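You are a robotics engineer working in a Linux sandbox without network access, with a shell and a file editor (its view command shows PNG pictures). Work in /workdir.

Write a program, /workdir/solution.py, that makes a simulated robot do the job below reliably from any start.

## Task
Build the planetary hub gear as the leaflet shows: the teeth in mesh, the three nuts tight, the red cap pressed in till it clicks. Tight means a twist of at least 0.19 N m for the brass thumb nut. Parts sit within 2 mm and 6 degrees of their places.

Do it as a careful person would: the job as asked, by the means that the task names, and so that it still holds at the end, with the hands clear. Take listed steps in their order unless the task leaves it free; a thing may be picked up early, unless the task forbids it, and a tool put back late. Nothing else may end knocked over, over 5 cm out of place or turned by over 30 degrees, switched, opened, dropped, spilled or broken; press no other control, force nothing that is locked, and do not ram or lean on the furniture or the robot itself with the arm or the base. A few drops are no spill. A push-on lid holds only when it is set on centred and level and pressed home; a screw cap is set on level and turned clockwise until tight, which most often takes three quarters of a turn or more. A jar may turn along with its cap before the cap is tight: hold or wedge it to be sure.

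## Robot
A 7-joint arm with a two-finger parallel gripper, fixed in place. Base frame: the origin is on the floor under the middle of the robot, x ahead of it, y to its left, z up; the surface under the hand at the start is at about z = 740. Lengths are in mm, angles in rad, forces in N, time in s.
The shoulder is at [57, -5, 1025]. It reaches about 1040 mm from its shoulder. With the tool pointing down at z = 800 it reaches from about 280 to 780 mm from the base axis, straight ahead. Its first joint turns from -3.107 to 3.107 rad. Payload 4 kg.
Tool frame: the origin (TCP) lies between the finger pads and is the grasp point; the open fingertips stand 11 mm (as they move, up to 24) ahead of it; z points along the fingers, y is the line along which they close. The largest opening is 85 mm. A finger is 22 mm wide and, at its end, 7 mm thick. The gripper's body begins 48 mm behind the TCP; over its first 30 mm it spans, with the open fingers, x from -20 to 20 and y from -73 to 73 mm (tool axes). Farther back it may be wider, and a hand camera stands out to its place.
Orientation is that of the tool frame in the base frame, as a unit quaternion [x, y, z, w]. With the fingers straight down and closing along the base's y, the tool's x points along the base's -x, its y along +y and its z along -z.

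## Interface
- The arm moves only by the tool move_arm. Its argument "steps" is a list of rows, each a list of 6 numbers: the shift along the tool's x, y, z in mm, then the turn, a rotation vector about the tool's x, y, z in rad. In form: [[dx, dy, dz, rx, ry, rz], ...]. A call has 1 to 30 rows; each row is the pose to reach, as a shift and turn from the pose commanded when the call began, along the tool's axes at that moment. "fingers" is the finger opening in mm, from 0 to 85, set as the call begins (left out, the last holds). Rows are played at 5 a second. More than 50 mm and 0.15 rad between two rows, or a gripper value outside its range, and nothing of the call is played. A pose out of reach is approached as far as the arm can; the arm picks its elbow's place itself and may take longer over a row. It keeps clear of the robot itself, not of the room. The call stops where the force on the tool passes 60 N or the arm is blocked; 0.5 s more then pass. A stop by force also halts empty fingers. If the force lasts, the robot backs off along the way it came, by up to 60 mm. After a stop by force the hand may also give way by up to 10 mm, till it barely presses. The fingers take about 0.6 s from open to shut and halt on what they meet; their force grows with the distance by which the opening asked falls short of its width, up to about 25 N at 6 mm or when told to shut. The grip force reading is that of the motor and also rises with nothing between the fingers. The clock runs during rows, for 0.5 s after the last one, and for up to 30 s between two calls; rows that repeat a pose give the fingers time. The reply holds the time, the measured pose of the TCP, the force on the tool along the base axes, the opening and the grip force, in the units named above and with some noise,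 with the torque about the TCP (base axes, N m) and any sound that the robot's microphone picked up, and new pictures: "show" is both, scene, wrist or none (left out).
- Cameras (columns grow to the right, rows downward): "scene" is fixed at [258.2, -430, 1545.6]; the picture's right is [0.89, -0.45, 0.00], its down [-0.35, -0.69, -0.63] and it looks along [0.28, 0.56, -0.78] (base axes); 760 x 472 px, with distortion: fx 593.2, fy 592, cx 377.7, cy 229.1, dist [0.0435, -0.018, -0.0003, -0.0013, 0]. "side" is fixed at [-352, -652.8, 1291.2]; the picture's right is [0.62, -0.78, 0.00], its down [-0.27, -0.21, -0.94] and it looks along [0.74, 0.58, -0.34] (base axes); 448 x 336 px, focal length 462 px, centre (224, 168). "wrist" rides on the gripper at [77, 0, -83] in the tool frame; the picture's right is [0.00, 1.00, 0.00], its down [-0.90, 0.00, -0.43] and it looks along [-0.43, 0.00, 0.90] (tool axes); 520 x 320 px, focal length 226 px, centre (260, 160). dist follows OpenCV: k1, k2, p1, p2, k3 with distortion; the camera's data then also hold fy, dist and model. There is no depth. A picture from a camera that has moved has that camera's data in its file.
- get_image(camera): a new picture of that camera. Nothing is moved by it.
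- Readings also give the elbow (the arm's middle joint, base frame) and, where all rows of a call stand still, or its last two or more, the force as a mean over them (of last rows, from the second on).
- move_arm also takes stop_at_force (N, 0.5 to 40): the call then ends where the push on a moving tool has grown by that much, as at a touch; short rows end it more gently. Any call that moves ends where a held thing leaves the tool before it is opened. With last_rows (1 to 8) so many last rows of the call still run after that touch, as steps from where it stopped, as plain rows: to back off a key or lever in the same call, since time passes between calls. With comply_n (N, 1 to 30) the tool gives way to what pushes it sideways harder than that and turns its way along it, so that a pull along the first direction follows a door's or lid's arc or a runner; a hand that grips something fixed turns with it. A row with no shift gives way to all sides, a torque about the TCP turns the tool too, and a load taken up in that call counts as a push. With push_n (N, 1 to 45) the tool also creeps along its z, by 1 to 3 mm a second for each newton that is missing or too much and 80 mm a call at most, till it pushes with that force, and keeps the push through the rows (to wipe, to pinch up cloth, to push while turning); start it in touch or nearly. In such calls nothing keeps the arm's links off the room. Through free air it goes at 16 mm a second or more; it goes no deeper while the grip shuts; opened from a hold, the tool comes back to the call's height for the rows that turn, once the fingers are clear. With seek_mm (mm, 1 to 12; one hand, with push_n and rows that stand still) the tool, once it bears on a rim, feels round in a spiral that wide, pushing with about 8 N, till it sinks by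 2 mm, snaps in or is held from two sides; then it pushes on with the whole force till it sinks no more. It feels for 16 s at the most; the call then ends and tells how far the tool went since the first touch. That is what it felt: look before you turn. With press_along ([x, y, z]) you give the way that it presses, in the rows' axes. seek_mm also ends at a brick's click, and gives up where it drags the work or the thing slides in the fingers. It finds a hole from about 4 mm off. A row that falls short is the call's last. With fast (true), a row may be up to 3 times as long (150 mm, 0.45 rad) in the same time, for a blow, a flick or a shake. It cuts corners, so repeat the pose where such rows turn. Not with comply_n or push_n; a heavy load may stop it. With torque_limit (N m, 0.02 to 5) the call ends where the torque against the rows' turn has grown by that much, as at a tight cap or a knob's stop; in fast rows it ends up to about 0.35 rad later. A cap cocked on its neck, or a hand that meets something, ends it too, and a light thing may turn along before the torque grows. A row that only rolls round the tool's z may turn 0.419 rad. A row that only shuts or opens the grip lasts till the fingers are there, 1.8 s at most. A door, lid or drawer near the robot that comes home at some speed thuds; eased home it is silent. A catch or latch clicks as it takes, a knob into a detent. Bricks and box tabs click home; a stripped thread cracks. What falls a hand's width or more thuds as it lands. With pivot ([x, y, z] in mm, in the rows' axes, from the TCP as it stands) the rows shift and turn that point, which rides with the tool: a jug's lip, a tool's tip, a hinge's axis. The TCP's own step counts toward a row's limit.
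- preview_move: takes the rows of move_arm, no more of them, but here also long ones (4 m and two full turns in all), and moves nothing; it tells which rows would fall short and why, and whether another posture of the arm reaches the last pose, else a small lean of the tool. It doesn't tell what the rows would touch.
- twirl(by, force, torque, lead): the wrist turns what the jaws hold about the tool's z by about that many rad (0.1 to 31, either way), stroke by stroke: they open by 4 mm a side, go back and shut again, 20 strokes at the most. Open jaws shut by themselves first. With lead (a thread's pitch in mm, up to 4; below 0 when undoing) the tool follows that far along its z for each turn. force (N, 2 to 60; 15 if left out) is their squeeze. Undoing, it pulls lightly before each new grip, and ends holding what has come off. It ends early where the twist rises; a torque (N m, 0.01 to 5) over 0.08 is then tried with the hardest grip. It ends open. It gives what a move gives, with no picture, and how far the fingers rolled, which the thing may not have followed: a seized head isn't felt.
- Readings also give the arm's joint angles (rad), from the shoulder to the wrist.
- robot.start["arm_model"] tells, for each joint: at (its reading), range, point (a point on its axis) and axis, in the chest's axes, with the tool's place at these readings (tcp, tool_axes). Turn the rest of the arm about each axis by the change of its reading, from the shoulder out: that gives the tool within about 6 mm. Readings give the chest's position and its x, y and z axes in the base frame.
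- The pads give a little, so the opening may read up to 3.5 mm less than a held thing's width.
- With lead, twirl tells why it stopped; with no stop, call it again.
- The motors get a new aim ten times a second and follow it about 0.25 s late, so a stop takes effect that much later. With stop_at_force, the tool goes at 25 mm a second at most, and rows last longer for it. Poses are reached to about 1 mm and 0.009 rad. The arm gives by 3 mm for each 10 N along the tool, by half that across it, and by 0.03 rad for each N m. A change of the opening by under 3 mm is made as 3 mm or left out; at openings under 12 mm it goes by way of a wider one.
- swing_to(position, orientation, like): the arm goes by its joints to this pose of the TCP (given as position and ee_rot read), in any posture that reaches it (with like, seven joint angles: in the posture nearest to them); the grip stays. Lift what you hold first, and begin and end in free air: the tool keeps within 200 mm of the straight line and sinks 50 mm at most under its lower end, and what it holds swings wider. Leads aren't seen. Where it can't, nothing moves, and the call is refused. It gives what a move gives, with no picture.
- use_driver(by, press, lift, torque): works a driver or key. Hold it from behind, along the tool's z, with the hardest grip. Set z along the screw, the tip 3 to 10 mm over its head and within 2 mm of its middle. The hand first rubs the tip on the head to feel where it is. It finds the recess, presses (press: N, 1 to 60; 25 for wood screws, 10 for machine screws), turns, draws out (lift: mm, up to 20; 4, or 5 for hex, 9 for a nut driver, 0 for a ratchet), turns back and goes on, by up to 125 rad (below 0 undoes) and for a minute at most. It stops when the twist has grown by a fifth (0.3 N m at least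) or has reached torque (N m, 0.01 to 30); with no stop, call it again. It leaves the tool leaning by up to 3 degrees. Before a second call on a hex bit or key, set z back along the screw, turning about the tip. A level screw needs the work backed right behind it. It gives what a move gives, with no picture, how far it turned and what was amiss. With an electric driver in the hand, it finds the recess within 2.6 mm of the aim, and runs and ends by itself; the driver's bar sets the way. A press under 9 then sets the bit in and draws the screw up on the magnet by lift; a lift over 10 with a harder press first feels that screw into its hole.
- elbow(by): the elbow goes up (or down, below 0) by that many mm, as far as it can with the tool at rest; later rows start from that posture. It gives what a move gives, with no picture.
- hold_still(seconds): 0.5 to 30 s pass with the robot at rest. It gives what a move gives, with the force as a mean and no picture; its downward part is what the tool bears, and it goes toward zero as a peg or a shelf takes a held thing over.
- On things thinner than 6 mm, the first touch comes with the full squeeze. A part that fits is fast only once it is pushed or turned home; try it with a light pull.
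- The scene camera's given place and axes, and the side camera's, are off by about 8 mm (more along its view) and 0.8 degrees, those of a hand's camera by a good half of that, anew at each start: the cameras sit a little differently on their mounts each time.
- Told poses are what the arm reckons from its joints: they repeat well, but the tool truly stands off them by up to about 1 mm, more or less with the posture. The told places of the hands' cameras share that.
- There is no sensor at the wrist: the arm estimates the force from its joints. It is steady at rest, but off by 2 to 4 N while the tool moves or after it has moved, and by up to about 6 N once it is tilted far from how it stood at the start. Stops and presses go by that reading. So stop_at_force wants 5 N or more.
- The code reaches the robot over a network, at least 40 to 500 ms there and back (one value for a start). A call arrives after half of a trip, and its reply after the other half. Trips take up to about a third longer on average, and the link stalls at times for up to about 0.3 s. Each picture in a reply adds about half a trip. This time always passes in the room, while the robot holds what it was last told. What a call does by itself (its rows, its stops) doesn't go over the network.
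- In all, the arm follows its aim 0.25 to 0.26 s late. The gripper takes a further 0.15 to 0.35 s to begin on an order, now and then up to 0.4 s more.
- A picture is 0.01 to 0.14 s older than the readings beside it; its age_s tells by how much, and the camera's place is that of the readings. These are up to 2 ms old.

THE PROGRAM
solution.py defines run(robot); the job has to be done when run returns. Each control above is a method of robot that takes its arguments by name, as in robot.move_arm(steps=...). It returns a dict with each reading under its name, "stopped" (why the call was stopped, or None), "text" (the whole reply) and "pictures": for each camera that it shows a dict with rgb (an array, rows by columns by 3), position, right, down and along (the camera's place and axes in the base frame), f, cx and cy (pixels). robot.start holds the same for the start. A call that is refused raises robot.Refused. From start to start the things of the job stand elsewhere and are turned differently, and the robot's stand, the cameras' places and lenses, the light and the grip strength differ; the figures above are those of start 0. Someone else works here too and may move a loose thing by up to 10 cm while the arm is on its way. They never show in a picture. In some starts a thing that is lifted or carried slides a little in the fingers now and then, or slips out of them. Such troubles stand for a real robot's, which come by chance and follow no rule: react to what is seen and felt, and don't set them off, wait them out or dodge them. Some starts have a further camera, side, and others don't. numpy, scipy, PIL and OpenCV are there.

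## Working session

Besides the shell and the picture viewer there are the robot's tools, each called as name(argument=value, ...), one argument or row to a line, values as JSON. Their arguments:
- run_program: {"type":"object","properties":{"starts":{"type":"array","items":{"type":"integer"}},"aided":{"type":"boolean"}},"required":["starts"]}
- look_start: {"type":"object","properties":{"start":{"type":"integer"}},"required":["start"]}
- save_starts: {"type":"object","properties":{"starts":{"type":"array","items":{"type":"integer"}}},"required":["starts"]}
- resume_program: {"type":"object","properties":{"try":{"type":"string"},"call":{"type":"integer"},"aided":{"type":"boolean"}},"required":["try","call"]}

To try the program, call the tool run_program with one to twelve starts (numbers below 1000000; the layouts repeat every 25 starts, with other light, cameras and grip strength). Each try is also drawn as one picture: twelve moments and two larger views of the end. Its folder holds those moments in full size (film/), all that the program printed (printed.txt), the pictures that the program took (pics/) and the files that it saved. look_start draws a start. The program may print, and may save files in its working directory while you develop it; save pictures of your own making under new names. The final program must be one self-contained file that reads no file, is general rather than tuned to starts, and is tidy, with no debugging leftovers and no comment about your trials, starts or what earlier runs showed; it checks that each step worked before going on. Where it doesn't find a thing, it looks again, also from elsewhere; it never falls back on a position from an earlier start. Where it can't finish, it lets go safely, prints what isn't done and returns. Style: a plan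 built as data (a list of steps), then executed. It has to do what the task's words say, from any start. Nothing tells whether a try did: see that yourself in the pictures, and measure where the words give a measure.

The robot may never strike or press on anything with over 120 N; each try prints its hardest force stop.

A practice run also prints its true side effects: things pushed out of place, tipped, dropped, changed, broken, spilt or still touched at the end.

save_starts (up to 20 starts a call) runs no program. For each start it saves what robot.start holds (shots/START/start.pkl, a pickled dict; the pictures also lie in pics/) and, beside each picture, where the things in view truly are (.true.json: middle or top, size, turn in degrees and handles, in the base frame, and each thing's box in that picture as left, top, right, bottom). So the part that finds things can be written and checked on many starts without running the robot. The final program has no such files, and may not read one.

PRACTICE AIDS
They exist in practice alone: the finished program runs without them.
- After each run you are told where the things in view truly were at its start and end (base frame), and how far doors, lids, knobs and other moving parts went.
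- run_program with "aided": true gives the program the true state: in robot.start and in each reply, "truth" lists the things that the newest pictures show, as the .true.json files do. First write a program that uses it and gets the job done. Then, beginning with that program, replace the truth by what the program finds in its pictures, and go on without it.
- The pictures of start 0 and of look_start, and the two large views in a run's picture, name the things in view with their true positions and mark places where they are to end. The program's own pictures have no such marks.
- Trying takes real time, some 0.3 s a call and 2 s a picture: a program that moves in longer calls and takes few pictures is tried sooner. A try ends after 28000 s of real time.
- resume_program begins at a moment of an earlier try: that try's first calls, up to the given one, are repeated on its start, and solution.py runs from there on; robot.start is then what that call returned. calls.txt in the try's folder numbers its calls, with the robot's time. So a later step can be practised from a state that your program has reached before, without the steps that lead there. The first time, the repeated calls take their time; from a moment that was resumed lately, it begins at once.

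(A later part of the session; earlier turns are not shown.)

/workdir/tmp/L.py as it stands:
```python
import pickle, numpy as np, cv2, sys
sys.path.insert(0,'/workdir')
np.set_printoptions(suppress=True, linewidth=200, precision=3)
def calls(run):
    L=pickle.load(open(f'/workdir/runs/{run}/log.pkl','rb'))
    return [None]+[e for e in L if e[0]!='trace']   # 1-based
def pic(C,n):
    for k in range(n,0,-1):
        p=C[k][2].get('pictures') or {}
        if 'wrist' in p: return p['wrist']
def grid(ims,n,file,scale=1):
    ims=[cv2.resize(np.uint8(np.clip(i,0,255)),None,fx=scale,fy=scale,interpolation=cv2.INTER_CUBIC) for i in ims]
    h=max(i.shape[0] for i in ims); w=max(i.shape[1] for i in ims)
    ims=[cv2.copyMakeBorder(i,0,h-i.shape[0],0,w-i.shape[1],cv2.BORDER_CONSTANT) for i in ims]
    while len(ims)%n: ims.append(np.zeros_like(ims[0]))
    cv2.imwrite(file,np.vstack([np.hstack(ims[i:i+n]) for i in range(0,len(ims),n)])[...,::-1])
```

run_program(
  starts=[125,126,127,128,129,130,131,132,133,134,135,136],
  aided=true,
)

```text
start 125: the program ran to its end; ended at 1199 s after 491 calls; force stops 0; side effects: none; picture: runs/027_start125/film.png
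truly, at the start (base frame, mm): planet carrier middle [511.0, 132.0, 768.0], turned -166.0 degrees; black ring gear middle [698.0, 246.0, 749.0], turned 121.0 degrees; planet pin middle [528.0, 345.0, 766.0], turned -94.0 degrees; planet gear middle [641.0, -91.0, 752.0], turned 18.0 degrees; planet pin middle [526.0, 301.0, 766.0], turned -94.0 degrees; planet gear middle [396.0, -101.0, 752.0], turned 76.0 degrees; planet pin middle [523.0, 258.0, 766.0], turned -94.0 degrees; planet gear middle [749.0, 79.0, 752.0], turned -56.0 degrees; bronze thrust washer middle [552.0, -5.0, 756.0], turned -97.0 degrees; bronze thrust washer middle [547.0, -51.0, 756.0], turned -97.0 degrees; bronze thrust washer middle [541.0, -96.0, 756.0], turned -97.0 degrees; bronze thrust washer middle [535.0, -142.0, 756.0], turned -97.0 degrees; sun gear middle [460.0, -47.0, 752.0], turned -65.0 degrees; blue carrier cover middle [538.0, 534.0, 749.0], turned 93.0 degrees; brass thumb nut middle [366.0, 42.0, 751.0], turned -156.0 degrees; brass thumb nut middle [611.0, -243.0, 751.0], turned -176.0 degrees
truly, at the end (base frame, mm): planet carrier middle [509.0, 132.0, 768.0], turned -165.0 degrees; black ring gear middle [509.0, 132.0, 761.0], turned 111.0 degrees; planet pin middle [518.0, 99.0, 765.0], turned -118.0 degrees; planet gear middle [534.0, 156.0, 769.0], turned 49.0 degrees; planet pin middle [477.0, 141.0, 765.0], turned -104.0 degrees; planet gear middle [518.0, 99.0, 769.0], turned 97.0 degrees; planet pin middle [534.0, 156.0, 765.0], turned -100.0 degrees; planet gear middle [477.0, 141.0, 769.0], turned -167.0 degrees; sun gear middle [510.0, 132.0, 769.0], turned -51.0 degrees; blue carrier cover middle [510.0, 132.0, 791.0], turned 75.0 degrees; brass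 thumb nut middle [483.0, 106.0, 799.0], turned -179.0 degrees; brass thumb nut middle [545.0, 122.0, 799.0], turned -167.0 degrees; brass thumb nut middle [500.0, 168.0, 799.0], turned 10.0 degrees; red hub cap middle [510.0, 132.0, 803.0], turned -64.0 degrees; pin block middle [526.0, 302.0, 749.0], turned -94.0 degrees; washer board middle [544.0, -73.0, 747.0], turned -97.0 degrees
['[469] STEP press the cap in t 1155.0 cpu 10.0'] 0 troubles PRINT The hub gear is built.

start 126: the program ran to its end; ended at 1177 s after 525 calls; force stops 0; side effects: none; picture: runs/027_start126/film.png
truly, at the start (base frame, mm): planet carrier middle [658.0, 232.0, 768.0], turned 34.0 degrees; black ring gear middle [721.0, 420.0, 749.0], turned -90.0 degrees; planet pin middle [545.0, 467.0, 766.0], turned -76.0 degrees; planet gear middle [656.0, -33.0, 752.0], turned 15.0 degrees; planet pin middle [556.0, 424.0, 766.0], turned -76.0 degrees; planet gear middle [592.0, 45.0, 752.0], turned -96.0 degrees; planet pin middle [567.0, 382.0, 766.0], turned -76.0 degrees; planet gear middle [758.0, -23.0, 752.0], turned 170.0 degrees; bronze thrust washer middle [525.0, 86.0, 756.0], turned -90.0 degrees; bronze thrust washer middle [525.0, 40.0, 756.0], turned -90.0 degrees; bronze thrust washer middle [525.0, -6.0, 756.0], turned -90.0 degrees; bronze thrust washer middle [525.0, -52.0, 756.0], turned -90.0 degrees; sun gear middle [688.0, 58.0, 752.0], turned 153.0 degrees; blue carrier cover middle [544.0, 623.0, 749.0], turned -58.0 degrees; brass thumb nut middle [488.0, 218.0, 751.0], turned 48.0 degrees; brass thumb nut middle [421.0, 136.0, 751.0], turned -109.0 degrees
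truly, at the end (base frame, mm): planet carrier middle [658.0, 231.0, 768.0], turned 34.0 degrees; black ring gear middle [658.0, 231.0, 761.0], turned -152.0 degrees; planet gear middle [639.0, 259.0, 769.0], turned 36.0 degrees; planet gear middle [644.0, 201.0, 769.0], turned -85.0 degrees; planet gear middle [692.0, 234.0, 769.0], turned -132.0 degrees; sun gear middle [658.0, 231.0, 769.0], turned 175.0 degrees; blue carrier cover middle [659.0, 231.0, 791.0], turned -85.0 degrees; brass thumb nut middle [674.0, 264.0, 799.0], turned 20.0 degrees; brass thumb nut middle [621.0, 228.0, 799.0], turned -135.0 degrees; brass thumb nut middle [679.0, 200.0, 799.0], turned 117.0 degrees; red hub cap middle [659.0, 231.0, 804.0], turned -176.0 degrees; washer board middle [525.0, 17.0, 747.0], turned -90.0 degrees; pin block middle [556.0, 424.0, 749.0], turned -76.0 degrees; hub gear leaflet middle [921.0, 220.0, 873.0], turned -90.0 degrees
['[503] STEP press the cap in t 1137.9 cpu 12.8'] 1 troubles PRINT The hub gear is built.

start 127: the program ran to its end; ended at 1655 s after 735 calls; force stops 0; side effects: none; picture: runs/027_start127/film.png
truly, at the start (base frame, mm): planet carrier middle [454.0, 164.0, 768.0], turned 16.0 degrees; black ring gear middle [740.0, 342.0, 749.0], turned 128.0 degrees; planet pin middle [556.0, 394.0, 766.0], turned -119.0 degrees; planet gear middle [761.0, -45.0, 752.0], turned -129.0 degrees; planet pin middle [534.0, 355.0, 766.0], turned -119.0 degrees; planet gear middle [646.0, 78.0, 752.0], turned -174.0 degrees; planet pin middle [513.0, 317.0, 766.0], turned -119.0 degrees; planet gear middle [678.0, -159.0, 752.0], turned -177.0 degrees; bronze thrust washer middle [609.0, 9.0, 756.0], turned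 -100.0 degrees; bronze thrust washer middle [601.0, -36.0, 756.0], turned -100.0 degrees; bronze thrust washer middle [592.0, -82.0, 756.0], turned -100.0 degrees; bronze thrust washer middle [584.0, -127.0, 756.0], turned -100.0 degrees; sun gear middle [723.0, 159.0, 752.0], turned -146.0 degrees; blue carrier cover middle [693.0, 539.0, 749.0], turned 86.0 degrees; brass thumb nut middle [521.0, -76.0, 751.0], turned 81.0 degrees; brass thumb nut middle [514.0, -139.0, 751.0], turned -96.0 degrees
truly, at the end (base frame, mm): planet carrier middle [440.0, 159.0, 768.0], turned 18.0 degrees; black ring gear middle [440.0, 160.0, 761.0], turned 150.0 degrees; planet pin middle [473.0, 152.0, 765.0], turned -131.0 degrees; planet gear middle [430.0, 191.0, 769.0], turned -98.0 degrees; planet pin middle [417.0, 135.0, 765.0], turned -61.0 degrees; planet gear middle [473.0, 152.0, 769.0], turned -169.0 degrees; planet pin middle [430.0, 192.0, 765.0], turned -128.0 degrees; planet gear middle [418.0, 135.0, 769.0], turned -145.0 degrees; sun gear middle [440.0, 159.0, 769.0], turned -85.0 degrees; blue carrier cover middle [440.0, 159.0, 791.0], turned 18.0 degrees; brass thumb nut middle [451.0, 124.0, 799.0], turned 80.0 degrees; brass thumb nut middle [404.0, 167.0, 799.0], turned -82.0 degrees; brass thumb nut middle [465.0, 187.0, 799.0], turned -113.0 degrees; red hub cap middle [440.0, 159.0, 803.0], turned -33.0 degrees; pin block middle [534.0, 355.0, 749.0], turned -119.0 degrees; washer board middle [621.0, -39.0, 747.0], turned -103.0 degrees
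['[700] STEP press the cap in t 1576.2 cpu 31.5'] 8 troubles PRINT The hub gear is built.

start 128: the program ran to its end; ended at 1144 s after 501 calls; force stops 0; side effects: none; picture: runs/027_start128/film.png
truly, at the start (base frame, mm): planet carrier middle [663.0, 237.0, 768.0], turned 99.0 degrees; black ring gear middle [654.0, 412.0, 749.0], turned -78.0 degrees; planet pin middle [487.0, 359.0, 766.0], turned -76.0 degrees; planet gear middle [774.0, 81.0, 752.0], turned -102.0 degrees; planet pin middle [498.0, 316.0, 766.0], turned -76.0 degrees; planet gear middle [681.0, 68.0, 752.0], turned -48.0 degrees; planet pin middle [509.0, 273.0, 766.0], turned -76.0 degrees; planet gear middle [705.0, -201.0, 752.0], turned -101.0 degrees; bronze thrust washer middle [492.0, 120.0, 756.0], turned -100.0 degrees; bronze thrust washer middle [485.0, 75.0, 756.0], turned -100.0 degrees; bronze thrust washer middle [477.0, 30.0, 756.0], turned -100.0 degrees; bronze thrust washer middle [470.0, -16.0, 756.0], turned -100.0 degrees; sun gear middle [687.0, -112.0, 752.0], turned 1.0 degrees; blue carrier cover middle [459.0, 621.0, 749.0], turned -132.0 degrees; brass thumb nut middle [635.0, -20.0, 751.0], turned 128.0 degrees; brass thumb nut middle [501.0, 209.0, 751.0], turned -125.0 degrees
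truly, at the end (base frame, mm): planet carrier middle [662.0, 236.0, 768.0], turned 98.0 degrees; black ring gear middle [663.0, 236.0, 761.0], turned -47.0 degrees; planet gear middle [675.0, 268.0, 769.0], turned -76.0 degrees; planet pin middle [629.0, 231.0, 765.0], turned -100.0 degrees; planet gear middle [629.0, 231.0, 769.0], turned -27.0 degrees; planet pin middle [683.0, 210.0, 765.0], turned -83.0 degrees; planet gear middle [684.0, 210.0, 769.0], turned -49.0 degrees; bronze thrust washer middle [629.0, 231.0, 756.0], turned -55.0 degrees; bronze thrust washer middle [674.0, 268.0, 756.0], turned -89.0 degrees; bronze thrust washer middle [663.0, 237.0, 756.0], turned -54.0 degrees; bronze thrust washer middle [683.0, 210.0, 756.0], turned -66.0 degrees; sun gear middle [662.0, 236.0, 769.0], turned 38.0 degrees; blue carrier cover middle [663.0, 236.0, 791.0], turned -143.0 degrees; brass thumb nut middle [639.0, 265.0, 799.0], turned 122.0 degrees; brass thumb nut middle [699.0, 242.0, 799.0], turned -161.0 degrees; brass thumb nut middle [649.0, 202.0, 799.0], turned -117.0 degrees
['[479] STEP press the cap in t 1105.5 cpu 10.4'] 0 troubles PRINT The hub gear is built.

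start 129: the program ran to its end; ended at 1261 s after 516 calls; force stops 0; side effects: none; picture: runs/027_start129/film.png
truly, at the start (base frame, mm): planet carrier middle [602.0, 274.0, 768.0], turned -88.0 degrees; black ring gear middle [645.0, 515.0, 749.0], turned 91.0 degrees; planet pin middle [489.0, 507.0, 766.0], turned -61.0 degrees; planet gear middle [334.0, 81.0, 752.0], turned -107.0 degrees; planet pin middle [511.0, 468.0, 766.0], turned -61.0 degrees; planet gear middle [631.0, 401.0, 752.0], turned -179.0 degrees; planet pin middle [532.0, 430.0, 766.0], turned -61.0 degrees; planet gear middle [755.0, 0.0, 752.0], turned 126.0 degrees; bronze thrust washer middle [520.0, 156.0, 756.0], turned -84.0 degrees; bronze thrust washer middle [525.0, 110.0, 756.0], turned -84.0 degrees; bronze thrust washer middle [529.0, 65.0, 756.0], turned -84.0 degrees; bronze thrust washer middle [533.0, 19.0, 756.0], turned -84.0 degrees; sun gear middle [607.0, 13.0, 752.0], turned 59.0 degrees; blue carrier cover middle [703.0, 678.0, 749.0], turned -160.0 degrees; brass thumb nut middle [715.0, -71.0, 751.0], turned -41.0 degrees; brass thumb nut middle [452.0, 23.0, 751.0], turned -10.0 degrees
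truly, at the end (base frame, mm): planet carrier middle [602.0, 275.0, 768.0], turned -88.0 degrees; black ring gear middle [602.0, 275.0, 761.0], turned 24.0 degrees; planet pin middle [636.0, 276.0, 765.0], turned -88.0 degrees; planet gear middle [584.0, 304.0, 769.0], turned 28.0 degrees; planet pin middle [584.0, 303.0, 765.0], turned -75.0 degrees; planet gear middle [586.0, 245.0, 769.0], turned 171.0 degrees; planet pin middle [586.0, 245.0, 765.0], turned -80.0 degrees; planet gear middle [636.0, 276.0, 769.0], turned -68.0 degrees; bronze thrust washer middle [586.0, 245.0, 756.0], turned -98.0 degrees; bronze thrust washer middle [602.0, 275.0, 756.0], turned -62.0 degrees; bronze thrust washer middle [584.0, 303.0, 756.0], turned -62.0 degrees; bronze thrust washer middle [636.0, 276.0, 756.0], turned -62.0 degrees; sun gear middle [602.0, 275.0, 769.0], turned 89.0 degrees; blue carrier cover middle [602.0, 275.0, 791.0], turned 152.0 degrees; brass thumb nut middle [619.0, 307.0, 799.0], turned -29.0 degrees; brass thumb nut middle [622.0, 243.0, 799.0], turned -14.0 degrees
['[494] STEP press the cap in t 1218.4 cpu 11.0'] 0 troubles PRINT The hub gear is built.

start 130: the program ran to its end; ended at 1330 s after 527 calls; force stops 0; side effects: none; picture: runs/027_start130/film.png
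truly, at the start (base frame, mm): planet carrier middle [609.0, 121.0, 768.0], turned 83.0 degrees; black ring gear middle [647.0, 284.0, 749.0], turned -90.0 degrees; planet pin middle [425.0, 270.0, 766.0], turned -56.0 degrees; planet gear middle [643.0, -66.0, 752.0], turned -157.0 degrees; planet pin middle [450.0, 233.0, 766.0], turned -56.0 degrees; planet gear middle [463.0, 68.0, 752.0], turned 84.0 degrees; planet pin middle [474.0, 197.0, 766.0], turned -56.0 degrees; planet gear middle [391.0, -215.0, 752.0], turned -2.0 degrees; bronze thrust washer middle [469.0, -10.0, 756.0], turned -95.0 degrees; bronze thrust washer middle [465.0, -56.0, 756.0], turned -95.0 degrees; bronze thrust washer middle [461.0, -102.0, 756.0], turned -95.0 degrees; bronze thrust washer middle [457.0, -148.0, 756.0], turned -95.0 degrees; sun gear middle [821.0, -143.0, 752.0], turned 110.0 degrees; blue carrier cover middle [755.0, 435.0, 749.0], turned -42.0 degrees; brass thumb nut middle [619.0, -125.0, 751.0], turned -159.0 degrees; brass thumb nut middle [736.0, -170.0, 751.0], turned -74.0 degrees
truly, at the end (base frame, mm): planet carrier middle [609.0, 120.0, 768.0], turned 83.0 degrees; black ring gear middle [609.0, 120.0, 761.0], turned -93.0 degrees; planet pin middle [629.0, 147.0, 765.0], turned -83.0 degrees; planet gear middle [629.0, 147.0, 769.0], turned -129.0 degrees; planet pin middle [576.0, 124.0, 765.0], turned -76.0 degrees; planet gear middle [622.0, 89.0, 769.0], turned 88.0 degrees; planet pin middle [622.0, 89.0, 765.0], turned -70.0 degrees; planet gear middle [576.0, 124.0, 769.0], turned 40.0 degrees; sun gear middle [609.0, 120.0, 769.0], turned 131.0 degrees; blue carrier cover middle [610.0, 120.0, 791.0], turned -37.0 degrees; brass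 thumb nut middle [594.0, 154.0, 799.0], turned -161.0 degrees; brass thumb nut middle [587.0, 91.0, 799.0], turned -78.0 degrees; brass thumb nut middle [646.0, 116.0, 799.0], turned 116.0 degrees; red hub cap middle [610.0, 120.0, 804.0], turned -5.0 degrees; pin block middle [450.0, 234.0, 749.0], turned -57.0 degrees; washer board middle [463.0, -79.0, 747.0], turned -95.0 degrees
['[505] STEP press the cap in t 1284.5 cpu 11.0'] 0 troubles PRINT The hub gear is built.

start 131: the program ran to its end; ended at 1185 s after 507 calls; force stops 0; side effects: none; picture: runs/027_start131/film.png
truly, at the start (base frame, mm): planet carrier middle [612.0, 189.0, 768.0], turned -85.0 degrees; black ring gear middle [677.0, 357.0, 749.0], turned 102.0 degrees; planet pin middle [485.0, 318.0, 766.0], turned -113.0 degrees; planet gear middle [746.0, 12.0, 752.0], turned -38.0 degrees; planet pin middle [468.0, 278.0, 766.0], turned -113.0 degrees; planet gear middle [581.0, -187.0, 752.0], turned 123.0 degrees; planet pin middle [451.0, 237.0, 766.0], turned -113.0 degrees; planet gear middle [386.0, 165.0, 752.0], turned 11.0 degrees; bronze thrust washer middle [476.0, 50.0, 756.0], turned -84.0 degrees; bronze thrust washer middle [480.0, 4.0, 756.0], turned -84.0 degrees; bronze thrust washer middle [485.0, -42.0, 756.0], turned -84.0 degrees; bronze thrust washer middle [489.0, -88.0, 756.0], turned -84.0 degrees; sun gear middle [695.0, -110.0, 752.0], turned -32.0 degrees; blue carrier cover middle [571.0, 650.0, 749.0], turned 103.0 degrees; brass thumb nut middle [720.0, 240.0, 751.0], turned 180.0 degrees; brass thumb nut middle [663.0, 36.0, 751.0], turned -77.0 degrees
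truly, at the end (base frame, mm): planet carrier middle [612.0, 189.0, 768.0], turned -86.0 degrees; black ring gear middle [612.0, 189.0, 761.0], turned 77.0 degrees; planet pin middle [597.0, 158.0, 765.0], turned -140.0 degrees; planet gear middle [646.0, 192.0, 769.0], turned 123.0 degrees; planet pin middle [593.0, 217.0, 765.0], turned -123.0 degrees; planet gear middle [593.0, 217.0, 769.0], turned 171.0 degrees; planet pin middle [646.0, 191.0, 765.0], turned -122.0 degrees; planet gear middle [597.0, 159.0, 769.0], turned 3.0 degrees; bronze thrust washer middle [645.0, 192.0, 756.0], turned -60.0 degrees; bronze thrust washer middle [593.0, 217.0, 756.0], turned -73.0 degrees; bronze thrust washer middle [597.0, 158.0, 756.0], turned -96.0 degrees; bronze thrust washer middle [612.0, 189.0, 756.0], turned -73.0 degrees; sun gear middle [612.0, 189.0, 769.0], turned 6.0 degrees; blue carrier cover middle [612.0, 189.0, 791.0], turned 34.0 degrees; brass thumb nut middle [628.0, 222.0, 799.0], turned 127.0 degrees; brass thumb nut middle [575.0, 186.0, 799.0], turned -86.0 degrees
['[485] STEP press the cap in t 1146.5 cpu 10.3'] 0 troubles PRINT The hub gear is built.

start 132: the program ran to its end; ended at 1399 s after 626 calls; force stops 0; side effects: none; picture: runs/027_start132/film.png
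truly, at the start (base frame, mm): planet carrier middle [663.0, 339.0, 768.0], turned -90.0 degrees; black ring gear middle [730.0, 518.0, 749.0], turned 105.0 degrees; planet pin middle [540.0, 562.0, 766.0], turned -78.0 degrees; planet gear middle [672.0, 1.0, 752.0], turned -81.0 degrees; planet pin middle [550.0, 519.0, 766.0], turned -78.0 degrees; planet gear middle [791.0, 173.0, 752.0], turned 29.0 degrees; planet pin middle [559.0, 476.0, 766.0], turned -78.0 degrees; planet gear middle [683.0, 220.0, 752.0], turned 80.0 degrees; bronze thrust washer middle [554.0, 211.0, 756.0], turned -90.0 degrees; bronze thrust washer middle [554.0, 165.0, 756.0], turned -90.0 degrees; bronze thrust washer middle [554.0, 119.0, 756.0], turned -90.0 degrees; bronze thrust washer middle [554.0, 73.0, 756.0], turned -90.0 degrees; sun gear middle [784.0, 2.0, 752.0], turned -135.0 degrees; blue carrier cover middle [554.0, 684.0, 749.0], turned 66.0 degrees; brass thumb nut middle [472.0, 359.0, 751.0], turned -175.0 degrees; brass thumb nut middle [526.0, 396.0, 751.0], turned -55.0 degrees
truly, at the end (base frame, mm): planet carrier middle [645.0, 329.0, 768.0], turned -93.0 degrees; black ring gear middle [645.0, 329.0, 761.0], turned 47.0 degrees; planet pin middle [627.0, 300.0, 765.0], turned -99.0 degrees; planet gear middle [630.0, 359.0, 769.0], turned -44.0 degrees; planet pin middle [679.0, 327.0, 765.0], turned -119.0 degrees; planet gear middle [627.0, 301.0, 769.0], turned 28.0 degrees; planet pin middle [630.0, 359.0, 765.0], turned -89.0 degrees; planet gear middle [679.0, 327.0, 769.0], turned 77.0 degrees; bronze thrust washer middle [679.0, 327.0, 756.0], turned -21.0 degrees; bronze thrust washer middle [645.0, 328.0, 756.0], turned -55.0 degrees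; bronze thrust washer middle [630.0, 359.0, 756.0], turned -56.0 degrees; bronze thrust washer middle [627.0, 300.0, 756.0], turned -102.0 degrees; sun gear middle [645.0, 328.0, 769.0], turned -102.0 degrees; blue carrier cover middle [646.0, 329.0, 791.0], turned 27.0 degrees; brass thumb nut middle [662.0, 296.0, 799.0], turned -80.0 degrees; brass thumb nut middle [665.0, 360.0, 799.0], turned -89.0 degrees
['[604] STEP press the cap in t 1362.4 cpu 21.0'] 1 troubles PRINT The hub gear is built.

start 133: the program ran to its end; ended at 1371 s after 623 calls; force stops 0; side effects: none; picture: runs/027_start133/film.png
truly, at the start (base frame, mm): planet carrier middle [582.0, 243.0, 768.0], turned -92.0 degrees; black ring gear middle [677.0, 430.0, 749.0], turned 1.0 degrees; planet pin middle [406.0, 408.0, 766.0], turned -57.0 degrees; planet gear middle [649.0, -69.0, 752.0], turned 155.0 degrees; planet pin middle [430.0, 371.0, 766.0], turned -57.0 degrees; planet gear middle [652.0, 41.0, 752.0], turned -148.0 degrees; planet pin middle [453.0, 334.0, 766.0], turned -57.0 degrees; planet gear middle [777.0, 25.0, 752.0], turned -171.0 degrees; bronze thrust washer middle [572.0, 121.0, 756.0], turned -103.0 degrees; bronze thrust washer middle [562.0, 76.0, 756.0], turned -103.0 degrees; bronze thrust washer middle [552.0, 31.0, 756.0], turned -103.0 degrees; bronze thrust washer middle [541.0, -14.0, 756.0], turned -103.0 degrees; sun gear middle [650.0, -182.0, 752.0], turned -10.0 degrees; blue carrier cover middle [404.0, 519.0, 749.0], turned -73.0 degrees; brass thumb nut middle [745.0, 205.0, 751.0], turned -161.0 degrees; brass thumb nut middle [441.0, 232.0, 751.0], turned -36.0 degrees
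truly, at the end (base frame, mm): planet carrier middle [582.0, 243.0, 768.0], turned -93.0 degrees; black ring gear middle [581.0, 244.0, 761.0], turned 137.0 degrees; planet pin middle [566.0, 273.0, 765.0], turned -37.0 degrees; planet gear middle [566.0, 273.0, 769.0], turned -176.0 degrees; planet pin middle [563.0, 215.0, 765.0], turned -80.0 degrees; planet gear middle [563.0, 215.0, 769.0], turned -129.0 degrees; planet gear middle [615.0, 241.0, 769.0], turned -32.0 degrees; bronze thrust washer middle [615.0, 241.0, 756.0], turned -69.0 degrees; sun gear middle [582.0, 243.0, 769.0], turned 35.0 degrees; blue carrier cover middle [582.0, 243.0, 791.0], turned -93.0 degrees; brass thumb nut middle [601.0, 274.0, 799.0], turned 68.0 degrees; brass thumb nut middle [545.0, 245.0, 799.0], turned -72.0 degrees; brass thumb nut middle [599.0, 210.0, 799.0], turned 61.0 degrees; red hub cap middle [582.0, 243.0, 803.0], turned -108.0 degrees; washer board middle [555.0, 51.0, 747.0], turned -102.0 degrees; pin block middle [429.0, 370.0, 749.0], turned -57.0 degrees
['[601] STEP press the cap in t 1333.2 cpu 28.7'] 5 troubles PRINT The hub gear is built.

start 134: the program ran to its end; ended at 1242 s after 524 calls; force stops 0; side effects: none; picture: runs/027_start134/film.png
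truly, at the start (base frame, mm): planet carrier middle [575.0, 103.0, 768.0], turned -87.0 degrees; black ring gear middle [717.0, 341.0, 749.0], turned 159.0 degrees; planet pin middle [587.0, 320.0, 766.0], turned -102.0 degrees; planet gear middle [387.0, 90.0, 752.0], turned 168.0 degrees; planet pin middle [577.0, 277.0, 766.0], turned -102.0 degrees; planet gear middle [347.0, -107.0, 752.0], turned 111.0 degrees; planet pin middle [568.0, 234.0, 766.0], turned -102.0 degrees; planet gear middle [335.0, -17.0, 752.0], turned -180.0 degrees; bronze thrust washer middle [547.0, -50.0, 756.0], turned -86.0 degrees; bronze thrust washer middle [550.0, -95.0, 756.0], turned -86.0 degrees; bronze thrust washer middle [554.0, -141.0, 756.0], turned -86.0 degrees; bronze thrust washer middle [557.0, -187.0, 756.0], turned -86.0 degrees; sun gear middle [653.0, -239.0, 752.0], turned 100.0 degrees; blue carrier cover middle [665.0, 550.0, 749.0], turned 49.0 degrees; brass thumb nut middle [721.0, 82.0, 751.0], turned -130.0 degrees; brass thumb nut middle [768.0, -94.0, 751.0], turned 19.0 degrees
truly, at the end (base frame, mm): planet carrier middle [575.0, 103.0, 768.0], turned -87.0 degrees; black ring gear middle [574.0, 103.0, 761.0], turned 158.0 degrees; planet pin middle [560.0, 73.0, 765.0], turned -123.0 degrees; planet gear middle [556.0, 132.0, 769.0], turned 162.0 degrees; planet pin middle [556.0, 131.0, 765.0], turned -120.0 degrees; planet gear middle [608.0, 105.0, 769.0], turned 137.0 degrees; planet pin middle [608.0, 105.0, 765.0], turned -116.0 degrees; planet gear middle [560.0, 73.0, 769.0], turned -55.0 degrees; bronze thrust washer middle [575.0, 103.0, 756.0], turned -62.0 degrees; bronze thrust washer middle [556.0, 132.0, 756.0], turned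 -76.0 degrees; bronze thrust washer middle [609.0, 105.0, 756.0], turned -63.0 degrees; bronze thrust washer middle [559.0, 73.0, 756.0], turned -98.0 degrees; sun gear middle [575.0, 103.0, 769.0], turned 135.0 degrees; blue carrier cover middle [575.0, 103.0, 791.0], turned 33.0 degrees; brass thumb nut middle [595.0, 72.0, 799.0], turned -161.0 degrees; brass thumb nut middle [538.0, 101.0, 799.0], turned 7.0 degrees
['[502] STEP press the cap in t 1200.8 cpu 12.1'] 0 troubles PRINT The hub gear is built.

start 135: the program ran to its end; ended at 1178 s after 534 calls; force stops 0; side effects: none; picture: runs/027_start135/film.png
truly, at the start (base frame, mm): planet carrier middle [591.0, 172.0, 768.0], turned 180.0 degrees; black ring gear middle [687.0, 434.0, 749.0], turned 165.0 degrees; planet pin middle [471.0, 382.0, 766.0], turned -82.0 degrees; planet gear middle [551.0, -207.0, 752.0], turned -34.0 degrees; planet pin middle [478.0, 338.0, 766.0], turned -82.0 degrees; planet gear middle [866.0, -129.0, 752.0], turned -63.0 degrees; planet pin middle [484.0, 295.0, 766.0], turned -82.0 degrees; planet gear middle [628.0, 13.0, 752.0], turned 5.0 degrees; bronze thrust washer middle [499.0, 30.0, 756.0], turned -80.0 degrees; bronze thrust washer middle [507.0, -16.0, 756.0], turned -80.0 degrees; bronze thrust washer middle [515.0, -61.0, 756.0], turned -80.0 degrees; bronze thrust washer middle [524.0, -106.0, 756.0], turned -80.0 degrees; sun gear middle [652.0, -133.0, 752.0], turned -129.0 degrees; blue carrier cover middle [516.0, 589.0, 749.0], turned 142.0 degrees; brass thumb nut middle [354.0, -82.0, 751.0], turned 65.0 degrees; brass thumb nut middle [717.0, 308.0, 751.0], turned 90.0 degrees
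truly, at the end (base frame, mm): planet carrier middle [592.0, 171.0, 768.0], turned 179.0 degrees; black ring gear middle [591.0, 171.0, 761.0], turned 158.0 degrees; planet pin middle [621.0, 188.0, 765.0], turned -102.0 degrees; planet gear middle [621.0, 188.0, 769.0], turned 18.0 degrees; planet pin middle [563.0, 188.0, 765.0], turned -98.0 degrees; planet gear middle [591.0, 137.0, 769.0], turned -53.0 degrees; planet pin middle [591.0, 137.0, 765.0], turned -103.0 degrees; planet gear middle [563.0, 188.0, 769.0], turned 19.0 degrees; bronze thrust washer middle [563.0, 189.0, 756.0], turned -46.0 degrees; bronze thrust washer middle [621.0, 188.0, 756.0], turned -79.0 degrees; bronze thrust washer middle [591.0, 137.0, 756.0], turned -80.0 degrees; bronze thrust washer middle [591.0, 171.0, 756.0], turned -69.0 degrees; sun gear middle [592.0, 171.0, 769.0], turned -107.0 degrees; blue carrier cover middle [592.0, 171.0, 791.0], turned 59.0 degrees; brass thumb nut middle [623.0, 152.0, 799.0], turned 64.0 degrees; brass thumb nut middle [559.0, 153.0, 799.0], turned 57.0 degrees
['[512] STEP press the cap in t 1140.3 cpu 10.4'] 0 troubles PRINT The hub gear is built.

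start 136: the program ran to its end; ended at 1232 s after 568 calls; force stops 0; side effects: none; picture: runs/027_start136/film.png
truly, at the start (base frame, mm): planet carrier middle [544.0, 213.0, 768.0], turned 175.0 degrees; black ring gear middle [711.0, 424.0, 749.0], turned -30.0 degrees; planet pin middle [444.0, 408.0, 766.0], turned -57.0 degrees; planet gear middle [631.0, 60.0, 752.0], turned -100.0 degrees; planet pin middle [468.0, 371.0, 766.0], turned -57.0 degrees; planet gear middle [497.0, -212.0, 752.0], turned 170.0 degrees; planet pin middle [492.0, 334.0, 766.0], turned -57.0 degrees; planet gear middle [582.0, -120.0, 752.0], turned 85.0 degrees; bronze thrust washer middle [536.0, 86.0, 756.0], turned -85.0 degrees; bronze thrust washer middle [540.0, 40.0, 756.0], turned -85.0 degrees; bronze thrust washer middle [544.0, -6.0, 756.0], turned -85.0 degrees; bronze thrust washer middle [549.0, -52.0, 756.0], turned -85.0 degrees; sun gear middle [877.0, -78.0, 752.0], turned 69.0 degrees; blue carrier cover middle [574.0, 622.0, 749.0], turned -107.0 degrees; brass thumb nut middle [382.0, 99.0, 751.0], turned -34.0 degrees; brass thumb nut middle [654.0, 147.0, 751.0], turned 17.0 degrees
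truly, at the end (base frame, mm): planet carrier middle [544.0, 214.0, 768.0], turned 175.0 degrees; black ring gear middle [544.0, 213.0, 761.0], turned -65.0 degrees; planet pin middle [574.0, 228.0, 765.0], turned -79.0 degrees; planet gear middle [541.0, 180.0, 769.0], turned 2.0 degrees; planet pin middle [516.0, 234.0, 765.0], turned -78.0 degrees; planet gear middle [516.0, 233.0, 769.0], turned -141.0 degrees; planet pin middle [541.0, 180.0, 765.0], turned -71.0 degrees; planet gear middle [574.0, 228.0, 769.0], turned 122.0 degrees; sun gear middle [544.0, 214.0, 769.0], turned 52.0 degrees; blue carrier cover middle [544.0, 214.0, 791.0], turned 174.0 degrees; brass thumb nut middle [574.0, 193.0, 799.0], turned -62.0 degrees; brass thumb nut middle [547.0, 251.0, 799.0], turned 1.0 degrees; brass thumb nut middle [510.0, 198.0, 799.0], turned -80.0 degrees; red hub cap middle [544.0, 214.0, 803.0], turned -40.0 degrees; pin block middle [468.0, 370.0, 749.0], turned -57.0 degrees; washer board middle [542.0, 17.0, 747.0], turned -85.0 degrees
['[546] STEP press the cap in t 1195.1 cpu 17.1'] 2 troubles PRINT The hub gear is built.
```

```bash
cd /workdir; for s in 126 127 132 133 136; do echo == $s; grep -n "TROUBLE\|SOUND\|STOPPED" runs/027_start$s/trace.txt | cut -c1-170; done
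```

```text
== 126
10:[45] TROUBLE the fingers missed the ring
34:[112] STOPPED stopped in row 1: it sank and bears again, or is held from two sides; the commanded pose is now the measured one [692.5, 233.5, 797.1]
208:[515] SOUND snap
== 127
122:[325] STOPPED stopped in row 8: the held thing left the tool; the commanded pose is now the measured one [402.5, 383.7, 801.9]
123:[325] TROUBLE a move ended early (stopped in row 8: the held thing left the tool; the commanded pose is now the measured one)
139:[356] TROUBLE the cover does not go home
148:[374] TROUBLE the carrier is not where it was
219:[552] TROUBLE the fingers missed the nut
225:[570] TROUBLE the fingers missed the nut
231:[588] TROUBLE the fingers missed the nut
239:[610] TROUBLE the fingers missed the nut
244:[622] TROUBLE the fingers missed the nut
285:[729] SOUND snap
== 132
26:[93] STOPPED stopped in row 1: the held thing left the tool; the commanded pose is now the measured one [539.4, 561.5, 822.8]
27:[93] TROUBLE a move ended early (stopped in row 1: the held thing left the tool; the commanded pose is now the measured one)
228:[620] SOUND snap
== 133
145:[364] STOPPED stopped in row 4: the held thing left the tool; the commanded pose is now the measured one [682.4, 169.5, 809.4]
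146:[364] TROUBLE a move ended early (stopped in row 4: the held thing left the tool; the commanded pose is now the measured one)
152:[383] TROUBLE the fingers missed the nut
156:[393] TROUBLE the fingers met something on the way to the nut
161:[405] TROUBLE the fingers missed the nut
202:[526] STOPPED stopped in row 2: the held thing left the tool; the commanded pose is now the measured one [671.3, 136.9, 788.3]
203:[526] TROUBLE a move ended early (stopped in row 2: the held thing left the tool; the commanded pose is now the measured one)
241:[617] SOUND snap
== 136
97:[265] STOPPED stopped in row 6: the held thing left the tool; the commanded pose is now the measured one [555.3, 135.9, 837.5]
98:[265] TROUBLE a move ended early (stopped in row 6: the held thing left the tool; the commanded pose is now the measured one)
163:[416] STOPPED stopped in row 6: the held thing left the tool; the commanded pose is now the measured one [648.3, 151.4, 810.2]
164:[416] TROUBLE a move ended early (stopped in row 6: the held thing left the tool; the commanded pose is now the measured one)
227:[562] SOUND snap
```

View /workdir/runs/027_start127/film.png

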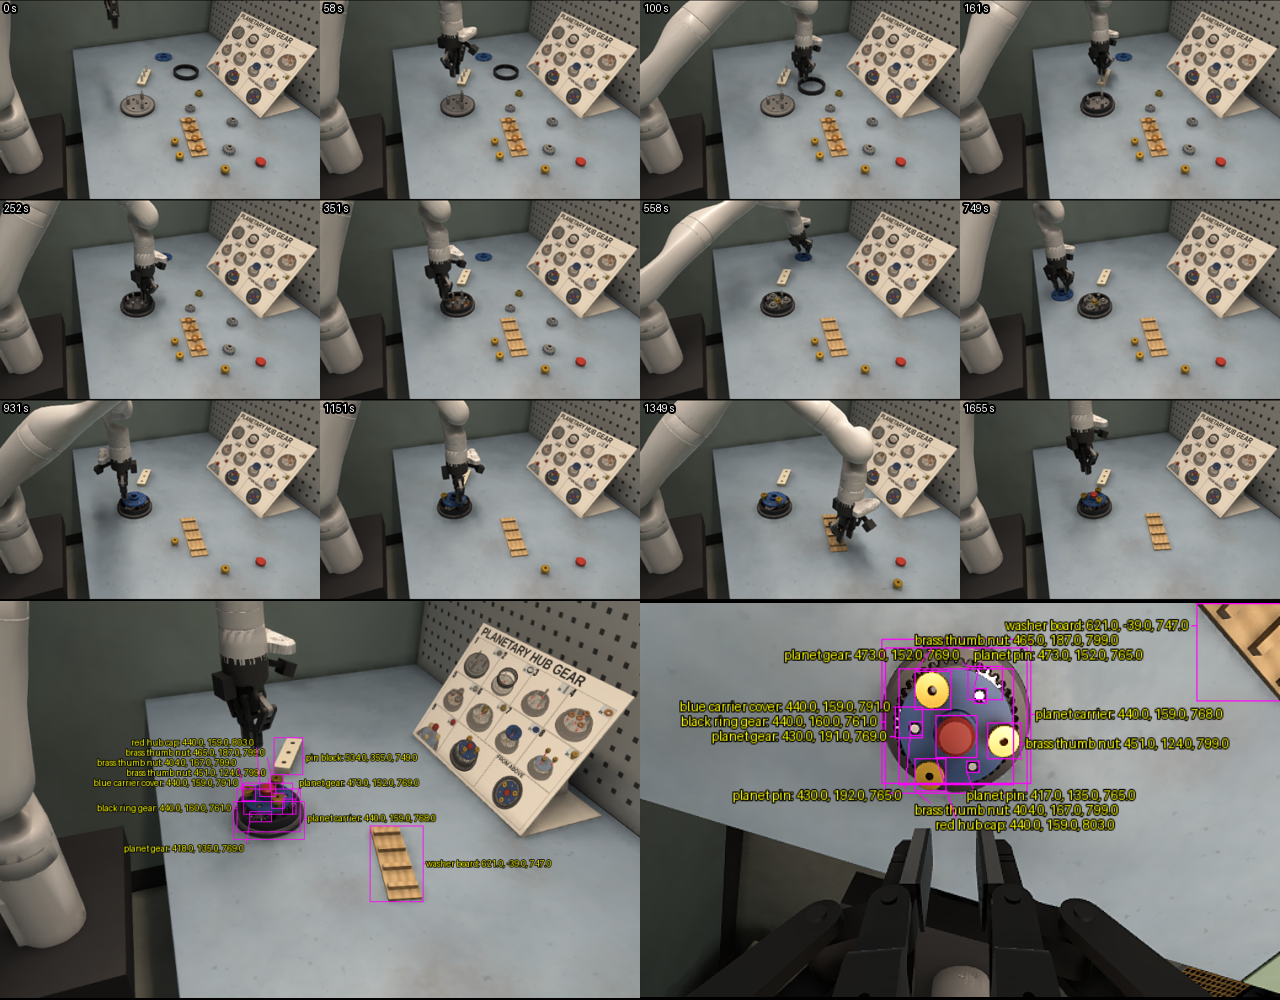

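```bash
cd /workdir && sed -n 116,160p runs/027_start127/trace.txt | cut -c1-230; echo ...; sed -n 205,256p runs/027_start127/trace.txt | cut -c1-260; grep -n stock runs/027_start127/trace.txt | cut -c1-500
```

```text
[307] STEP put the cover on t 552.4 cpu 7.9
[309] measure cover [693.34 540.35   0.98] [-1.  -0.2] 0.99 1.0
[312] grip cover [-5.68 -0.27 24.14] 34.9 26.0 [-0.5, 3.3, -0.2] 0.0 0.45 0.45
[316] put down cover [450. 490.] -0.3 0.0 0.45 True
[320] measure cover [450.71 489.61  -0.93] [ 0.7 -0.4] 0.97 1.0
[323] grip cover [ 0.27 -0.33 20.7 ] 34.9 25.7 [-2.2, 1.9, -2.5] 0.0 0.0 0.0
[325] STOPPED stopped in row 8: the held thing left the tool; the commanded pose is now the measured one [402.5, 383.7, 801.9]
[325] TROUBLE a move ended early (stopped in row 8: the held thing left the tool; the commanded pose is now the measured one)
PRINT While trying to put the cover on: a move ended early (stopped in row 8: the held thing left the tool; the commanded pose is now the measured one)
[327] STEP put the cover on t 588.9 cpu 8.4
[333] LOCATE cover 1.69 [411. 402.] [421.7 423.6  11. ] [0. 0. 1.] ([421.0, 423.0, 9.0], 0, 83.0)
[335] measure cover [421.44 423.49   0.93] [-0.2 -0.1] 0.97 1.0
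[338] grip cover [-0.01 -0.12 21.2 ] 35.8 26.0 [-1.3, 1.4, -1.4] 0.0 0.0 0.0
[342] carrier [0.298 0.098 0.008] 0.96
[344] lowered cover 14.51 [0.08 0.14] [-2.0, 0.1, -4.5]
[345] seek [453.9 168.  824.1] [3.7, 2.4, 2.6] 
[347] lowered cover 10.58 [-1.02  3.44] [-1.5, 1.5, -3.6]
[348] seek [450.6 171.5 823.2] [-2.4, 1.5, 4.1] 
[350] lowered cover 9.74 [-3.92  7.14] [-1.4, 2.1, -3.1]
[351] seek [443.5 173.6 822.7] [-1.1, -0.1, 6.3] , 1.0]]
[353] lowered cover 8.89 [-11.12   9.24] [0.6, 1.1, -3.9]
[354] seek [438.3 169.1 822.7] [-0.8, -0.6, 2.2] 
[356] lowered cover 9.07 [-16.42   4.84] [0.6, 0.8, -3.3]
[356] TROUBLE the cover does not go home
PRINT While trying to put the cover on: the cover does not go home
[360] reaim [-1.7  1.1 -0.3] 0.007 [-2.9, 1.7, -4.5]
[363] put down cover [370. 310.] 1.5 0.0 0.0 True
[365] STEP put the cover on t 710.7 cpu 9.7
[367] measure cover [369.95 309.87  -1.05] [-0.  -0.1] 0.97 1.0
[370] grip cover [ 0.08 -0.15 20.9 ] 34.9 26.1 [-1.0, 0.4, -1.4] 0.0 0.0 0.0
[374] carrier [ 2.253  1.089 -0.013] 0.36
[374] carrier [-8.786  3.017  0.007] 0.28
[374] TROUBLE the carrier is not where it was
PRINT While trying to put the cover on: the carrier is not where it was
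[379] put down cover [330. 290.] 0.2 0.0 0.0 True
[386] refound [441.23 159.1    1.89] 0.86
[386] STEP put the cover on t 744.2 cpu 10.8
[388] measure cover [330.41 290.35  -1.01] [0.4 0.4] 0.98 1.0
[391] grip cover [-0.31  0.17 20.7 ] 34.9 25.5 [-2.8, 2.0, -1.0] 0.0 0.0 0.0
[394] carrier [-0.019 -0.067  0.001] 0.96
[396] lowered cover -0.5 [-0.09 -0.3 ] [-3.0, 0.4, -1.3]
[400] carrier [-0.135  0.026 -0.   ] 0.91
[400] seat cover 0 [0.09 0.1 ] 0.8 1.0
[400] STEP start nut 1 on its stud t 770.7 cpu 11.1
[402] measure nut [ 514.23 -138.59    0.  ] [-0.4  0.2] 1.0 1.0
...
[503] stroke False 5.0 25.0 18.8 0.22 [-2.2, 1.7, 0.8]
[505] stroke False 1.28 25.0 18.5 0.16 [-4.4, 0.4, -2.0]
[509] touched 0.5
[509] nutslack 0.5
[512] stroke True 0.97 25.0 25.3 0.17 [-2.3, 1.2, -2.8]
[514] stroke False 0.23 24.3 25.6 0.36 [-2.9, 1.5, -1.4]
[515] STEP start nut 3 on its stud t 1158.0 cpu 12.3
[517] measure nut [704.6  169.36   0.  ] [-0.7 -5.3] 0.0 1.0
[519] measure nut [694.   188.37   0.  ] [-11.3  13.7] 0.02 1.0
[540] stock cap2.0@744,-233
[540] strays 0.14@565,-100 0.08@570,-55 0.10@580,-10 0.19@620,-225 0.09@625,-60
[546] LOCATE nut 2.23 [ 620. -225.] [ 623.  -228.7   11.5] [0. 0. 1.] ([451.0, 124.0, 59.0], 0, 80.0)
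[548] measure nut [ 622.74 -228.52    0.  ] [-0.2  0.2] 1.0 1.0
[551] grip nut [-0.36  0.48 26.8 ] 0.0 20.9 [-1.1, 0.0, -1.0] 0.0 0.0 0.0
[552] TROUBLE the fingers missed the nut
PRINT While trying to start nut 3 on its stud: the fingers missed the nut
[553] STEP start nut 3 on its stud t 1221.0 cpu 15.6
[560] LOCATE nut 0.7 [ 623. -229.] [ 601.2 -149.9   13.5] [-0.15  0.75 -0.64] ([451.0, 124.0, 59.0], 0, 80.0)
[566] LOCATE nut 0.81 [ 601. -150.] [ 573.9 -102.5    9.5] [ 0.48 -0.72  0.5 ] ([451.0, 124.0, 59.0], 0, 80.0)
[569] grip nut [-5.27  0.01 27.75] 0.0 16.0 [-1.5, -1.6, 0.2] -0.78 0.0 1.05
[570] TROUBLE the fingers missed the nut
PRINT While trying to start nut 3 on its stud: the fingers missed the nut
[571] STEP start nut 3 on its stud t 1255.9 cpu 19.4
[578] LOCATE nut 0.97 [ 574. -102.] [ 611.7 -129.2   10. ] [-0.23 -0.79  0.57] ([451.0, 124.0, 59.0], 0, 80.0)
[584] LOCATE nut 1.04 [ 612. -129.] [ 611.7 -130.     8. ] [-0.11 -0.9   0.42] ([451.0, 124.0, 59.0], 0, 80.0)
[587] grip nut [-5.83  0.11 20.71] 0.0 21.1 [-1.4, 0.5, -2.1] -1.46 0.0 1.05
[588] TROUBLE the fingers missed the nut
PRINT While trying to start nut 3 on its stud: the fingers missed the nut
[589] STEP start nut 3 on its stud t 1292.0 cpu 23.6
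[596] LOCATE nut 0.98 [ 612. -130.] [615.3 -93.4  16. ] [ 0.96 -0.25 -0.09] ([451.0, 124.0, 59.0], 0, 80.0)
[602] LOCATE nut 0.85 [615. -93.] [ 612.  -113.1   15. ] [-0.13 -0.12  0.98] ([451.0, 124.0, 59.0], 0, 80.0)
[604] measure nut [ 610.04 -110.09    0.  ] [-2.  3.] 0.28 1.0
[606] measure nut [ 597.9  -106.97    0.  ] [-14.1   6.2] 0.14 1.0
[609] grip nut [-0.91 -0.04 28.3 ] 0.0 16.7 [-1.5, 0.4, 1.4] 0.0 0.0 0.0
[610] TROUBLE the fingers missed the nut
PRINT While trying to start nut 3 on its stud: the fingers missed the nut
[611] STEP start nut 3 on its stud t 1333.4 cpu 28.2
[618] LOCATE nut 0.86 [ 612. -113.] [ 609.7 -118.    12.5] [-0.15  0.48  0.87] ([451.0, 124.0, 59.0], 0, 80.0)
[621] grip nut [ 2.24  0.68 26.27] 0.0 16.5 [-2.0, 0.4, 2.2] -1.06 0.0 -0.52
[622] TROUBLE the fingers missed the nut
PRINT While trying to start nut 3 on its stud: the fingers missed the nut
[623] STEP start nut 3 on its stud t 1355.6 cpu 30.1
[644] stock nut3.2@685,-299 cap2.0@743,-232
[644] strays 0.64@625,-110 0.75@635,-65 0.75@645,-15 0.79@650,35 0.74@685,-310
[646] measure nut [ 684.05 -299.12    0.  ] [-0.6 -0.2] 1.0 1.0
[649] grip nut [-0.35 -0.08 27.2 ] 25.0 26.1 [-1.3, 0.7, -2.5] 0.0 0.0 0.0
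[653] carrier [-0.272 -0.118 -0.01 ] 0.99
[655] lowered nut 0.69 [ 0.02 -0.06] [-4.0, 0.0, 2.2]
[658] pull True 0.0 [-1.8, -0.2, -2.5]
[660] STEP tighten nut 3 t 1419.3 cpu 31.2
[662] carrier [ 0.097 -0.076  0.001] 0.86
[664] touched 6.0
2:[21] stock carrier2.2@456,170
5:[38] stock nut2.4@521,-75 nut2.7@515,-139 planet2.0@647,78 washer1.8@609,10 pin1.7@855,30 planet2.1@680,-158 washer1.8@602,-36 washer1.7@586,-126 washer1.7@593,-81 ring2.2@730,345 pin1.8@514,318 pin1.8@535,356 pin1.8@557,395 nut1.5@705,175 sun2.6@724,160 cover1.6@694,541 planet2.1@762,-44 cap2.0@744,-233
214:[540] stock cap2.0@744,-233
247:[644] stock nut3.2@685,-299 cap2.0@743,-232
```

```bash
cd /workdir && sed -n 143,172p runs/027_start133/trace.txt | grep -v PRINT | cut -c1-200; sed -n 5,16p runs/027_start126/trace.txt | grep -v PRINT| cut -c1-200; cat tmp/kv.py | head -40; ls runs | cut -c1-3 | uniq -c | tr '\n' ' '
```

```text
[359] measure nut [744.92 206.11   0.  ] [-0.7  0. ] 0.86 1.0
[362] grip nut [ 0.16  0.39 26.8 ] 24.4 35.0 [-0.4, -0.5, 2.4] 0.78 0.0 0.0
[364] STOPPED stopped in row 4: the held thing left the tool; the commanded pose is now the measured one [682.4, 169.5, 809.4]
[364] TROUBLE a move ended early (stopped in row 4: the held thing left the tool; the commanded pose is now the measured one)
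[366] STEP start nut 2 on its stud t 726.4 cpu 9.1
[372] LOCATE nut 0.6 [700. 180.] [637.7 167.6  82.5] [0.53 0.47 0.71] ([545.0, 245.0, 59.0], 0, -72.0)
[378] LOCATE nut 0.84 [638. 168.] [595.9 131.   10. ] [-0.23 -0.73  0.64] ([545.0, 245.0, 59.0], 0, -72.0)
[382] grip nut [-4.2   0.58 27.16] 0.0 25.4 [0.7, -1.1, 3.1] -2.11 0.0 0.87
[383] TROUBLE the fingers missed the nut
[384] STEP start nut 2 on its stud t 760.4 cpu 13.5
[391] LOCATE nut 1.03 [596. 131.] [599.1 123.5   8. ] [0.23 0.88 0.42] ([545.0, 245.0, 59.0], 0, -72.0)
[393] TROUBLE the fingers met something on the way to the nut
[394] STEP start nut 2 on its stud t 781.9 cpu 15.5
[401] LOCATE nut 1.03 [599. 124.] [599.3 123.5   8. ] [0.31 0.85 0.42] ([545.0, 245.0, 59.0], 0, -72.0)
[404] grip nut [-5.39  1.3  20.81] 0.0 28.6 [1.2, -1.5, 2.2] 0.78 0.0 1.05
[405] TROUBLE the fingers missed the nut
[406] STEP start nut 2 on its stud t 804.3 cpu 17.6
[427] stock nut9.0@599,124 cap2.0@713,-94 nut2.5@772,144 nut2.6@847,-158
[427] strays 0.12@510,-30 0.13@520,15 0.17@530,60 0.20@540,105 0.10@590,95 0.70@780,140
[433] LOCATE nut 0.88 [599. 124.] [579.8  94.4  11. ] [ 0.98 -0.17 -0.09] ([545.0, 245.0, 59.0], 0, -72.0)
[439] LOCATE nut 0.77 [580.  94.] [554.6  56.4  22.5] [0.31 0.91 0.26] ([545.0, 245.0, 59.0], 0, -72.0)
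[441] measure nut [ 845.56 -157.83    0.  ] [-1.   0.2] 1.0 1.0
[444] grip nut [-5.57 -0.03 29.05] 24.8 34.8 [-0.2, -2.3, 2.2] 0.0 0.3 0.3
[448] put down nut [ 670. -170.] 0.2 0.0 0.3 True
[452] measure nut [ 670.59 -169.49    0.  ] [0.6 0.5] 1.0 1.0
[455] grip nut [-0.28  0.01 26.5 ] 24.8 34.5 [1.2, -2.2, 1.2] 0.0 0.0 0.0
[38] stock nut2.1@489,218 nut2.0@422,136 washer1.8@526,-52 nut1.9@423,-24 planet1.9@593,45 washer1.8@526,86 washer1.8@526,40 washer1.6@526,-7 cap2.0@688,-173 planet1.9@657,-34 sun2.4@690,57 ring2.1@71
[38] STEP lay the ring gear on the carrier t 68.7 cpu 4.7
[40] measure ring [721.69 420.07   0.07] [ 8.1 -0.4] 0.99 0.9
[44] swivel [0.35 2.17 0.1 ] 0.11
[44] grip ring [ -1.7  -55.2   18.34] 0.0 21.4 [0.5, -0.5, -2.1] 0.0 0.3 0.3
[45] TROUBLE the fingers missed the ring
[46] STEP lay the ring gear on the carrier t 83.2 cpu 4.8
[53] LOCATE ring 1.36 [722. 420.] [691.9 502.2  21.5] [-0.17 -0.04  0.98] ([691.0, 513.0, 9.0], 0, -89.0)
[59] LOCATE ring 1.68 [692. 502.] [691.9 512.6  10. ] [0. 0. 1.] ([691.0, 513.0, 9.0], 0, -89.0)
[61] measure ring [692.15 511.99  -0.05] [ 0.3 -0.6] 1.0 0.89
[65] swivel [0.92 0.69 0.45] 0.96
from L import *
ims=[]
for a in sys.argv[1:]:
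    run,call=a.split(':'); K=pickle.load(open(f'runs/{run}/kept.pkl','rb'))
    k=[k for k in K if k['call']==int(call)][0]
    ims+=[v['rgb'] for v in k['views']]
grid(ims,3,'tmp/a.png')
      1 002       1 003       6 004       3 005       3 006       1 007       1 008       1 009      12 010       4 011       8 012       1 013       1 014      10 015       4 016      12 017      12 018      12 019      12 020      12 021       8 022      12 023      12 024       1 025       8 026      12 027 
```

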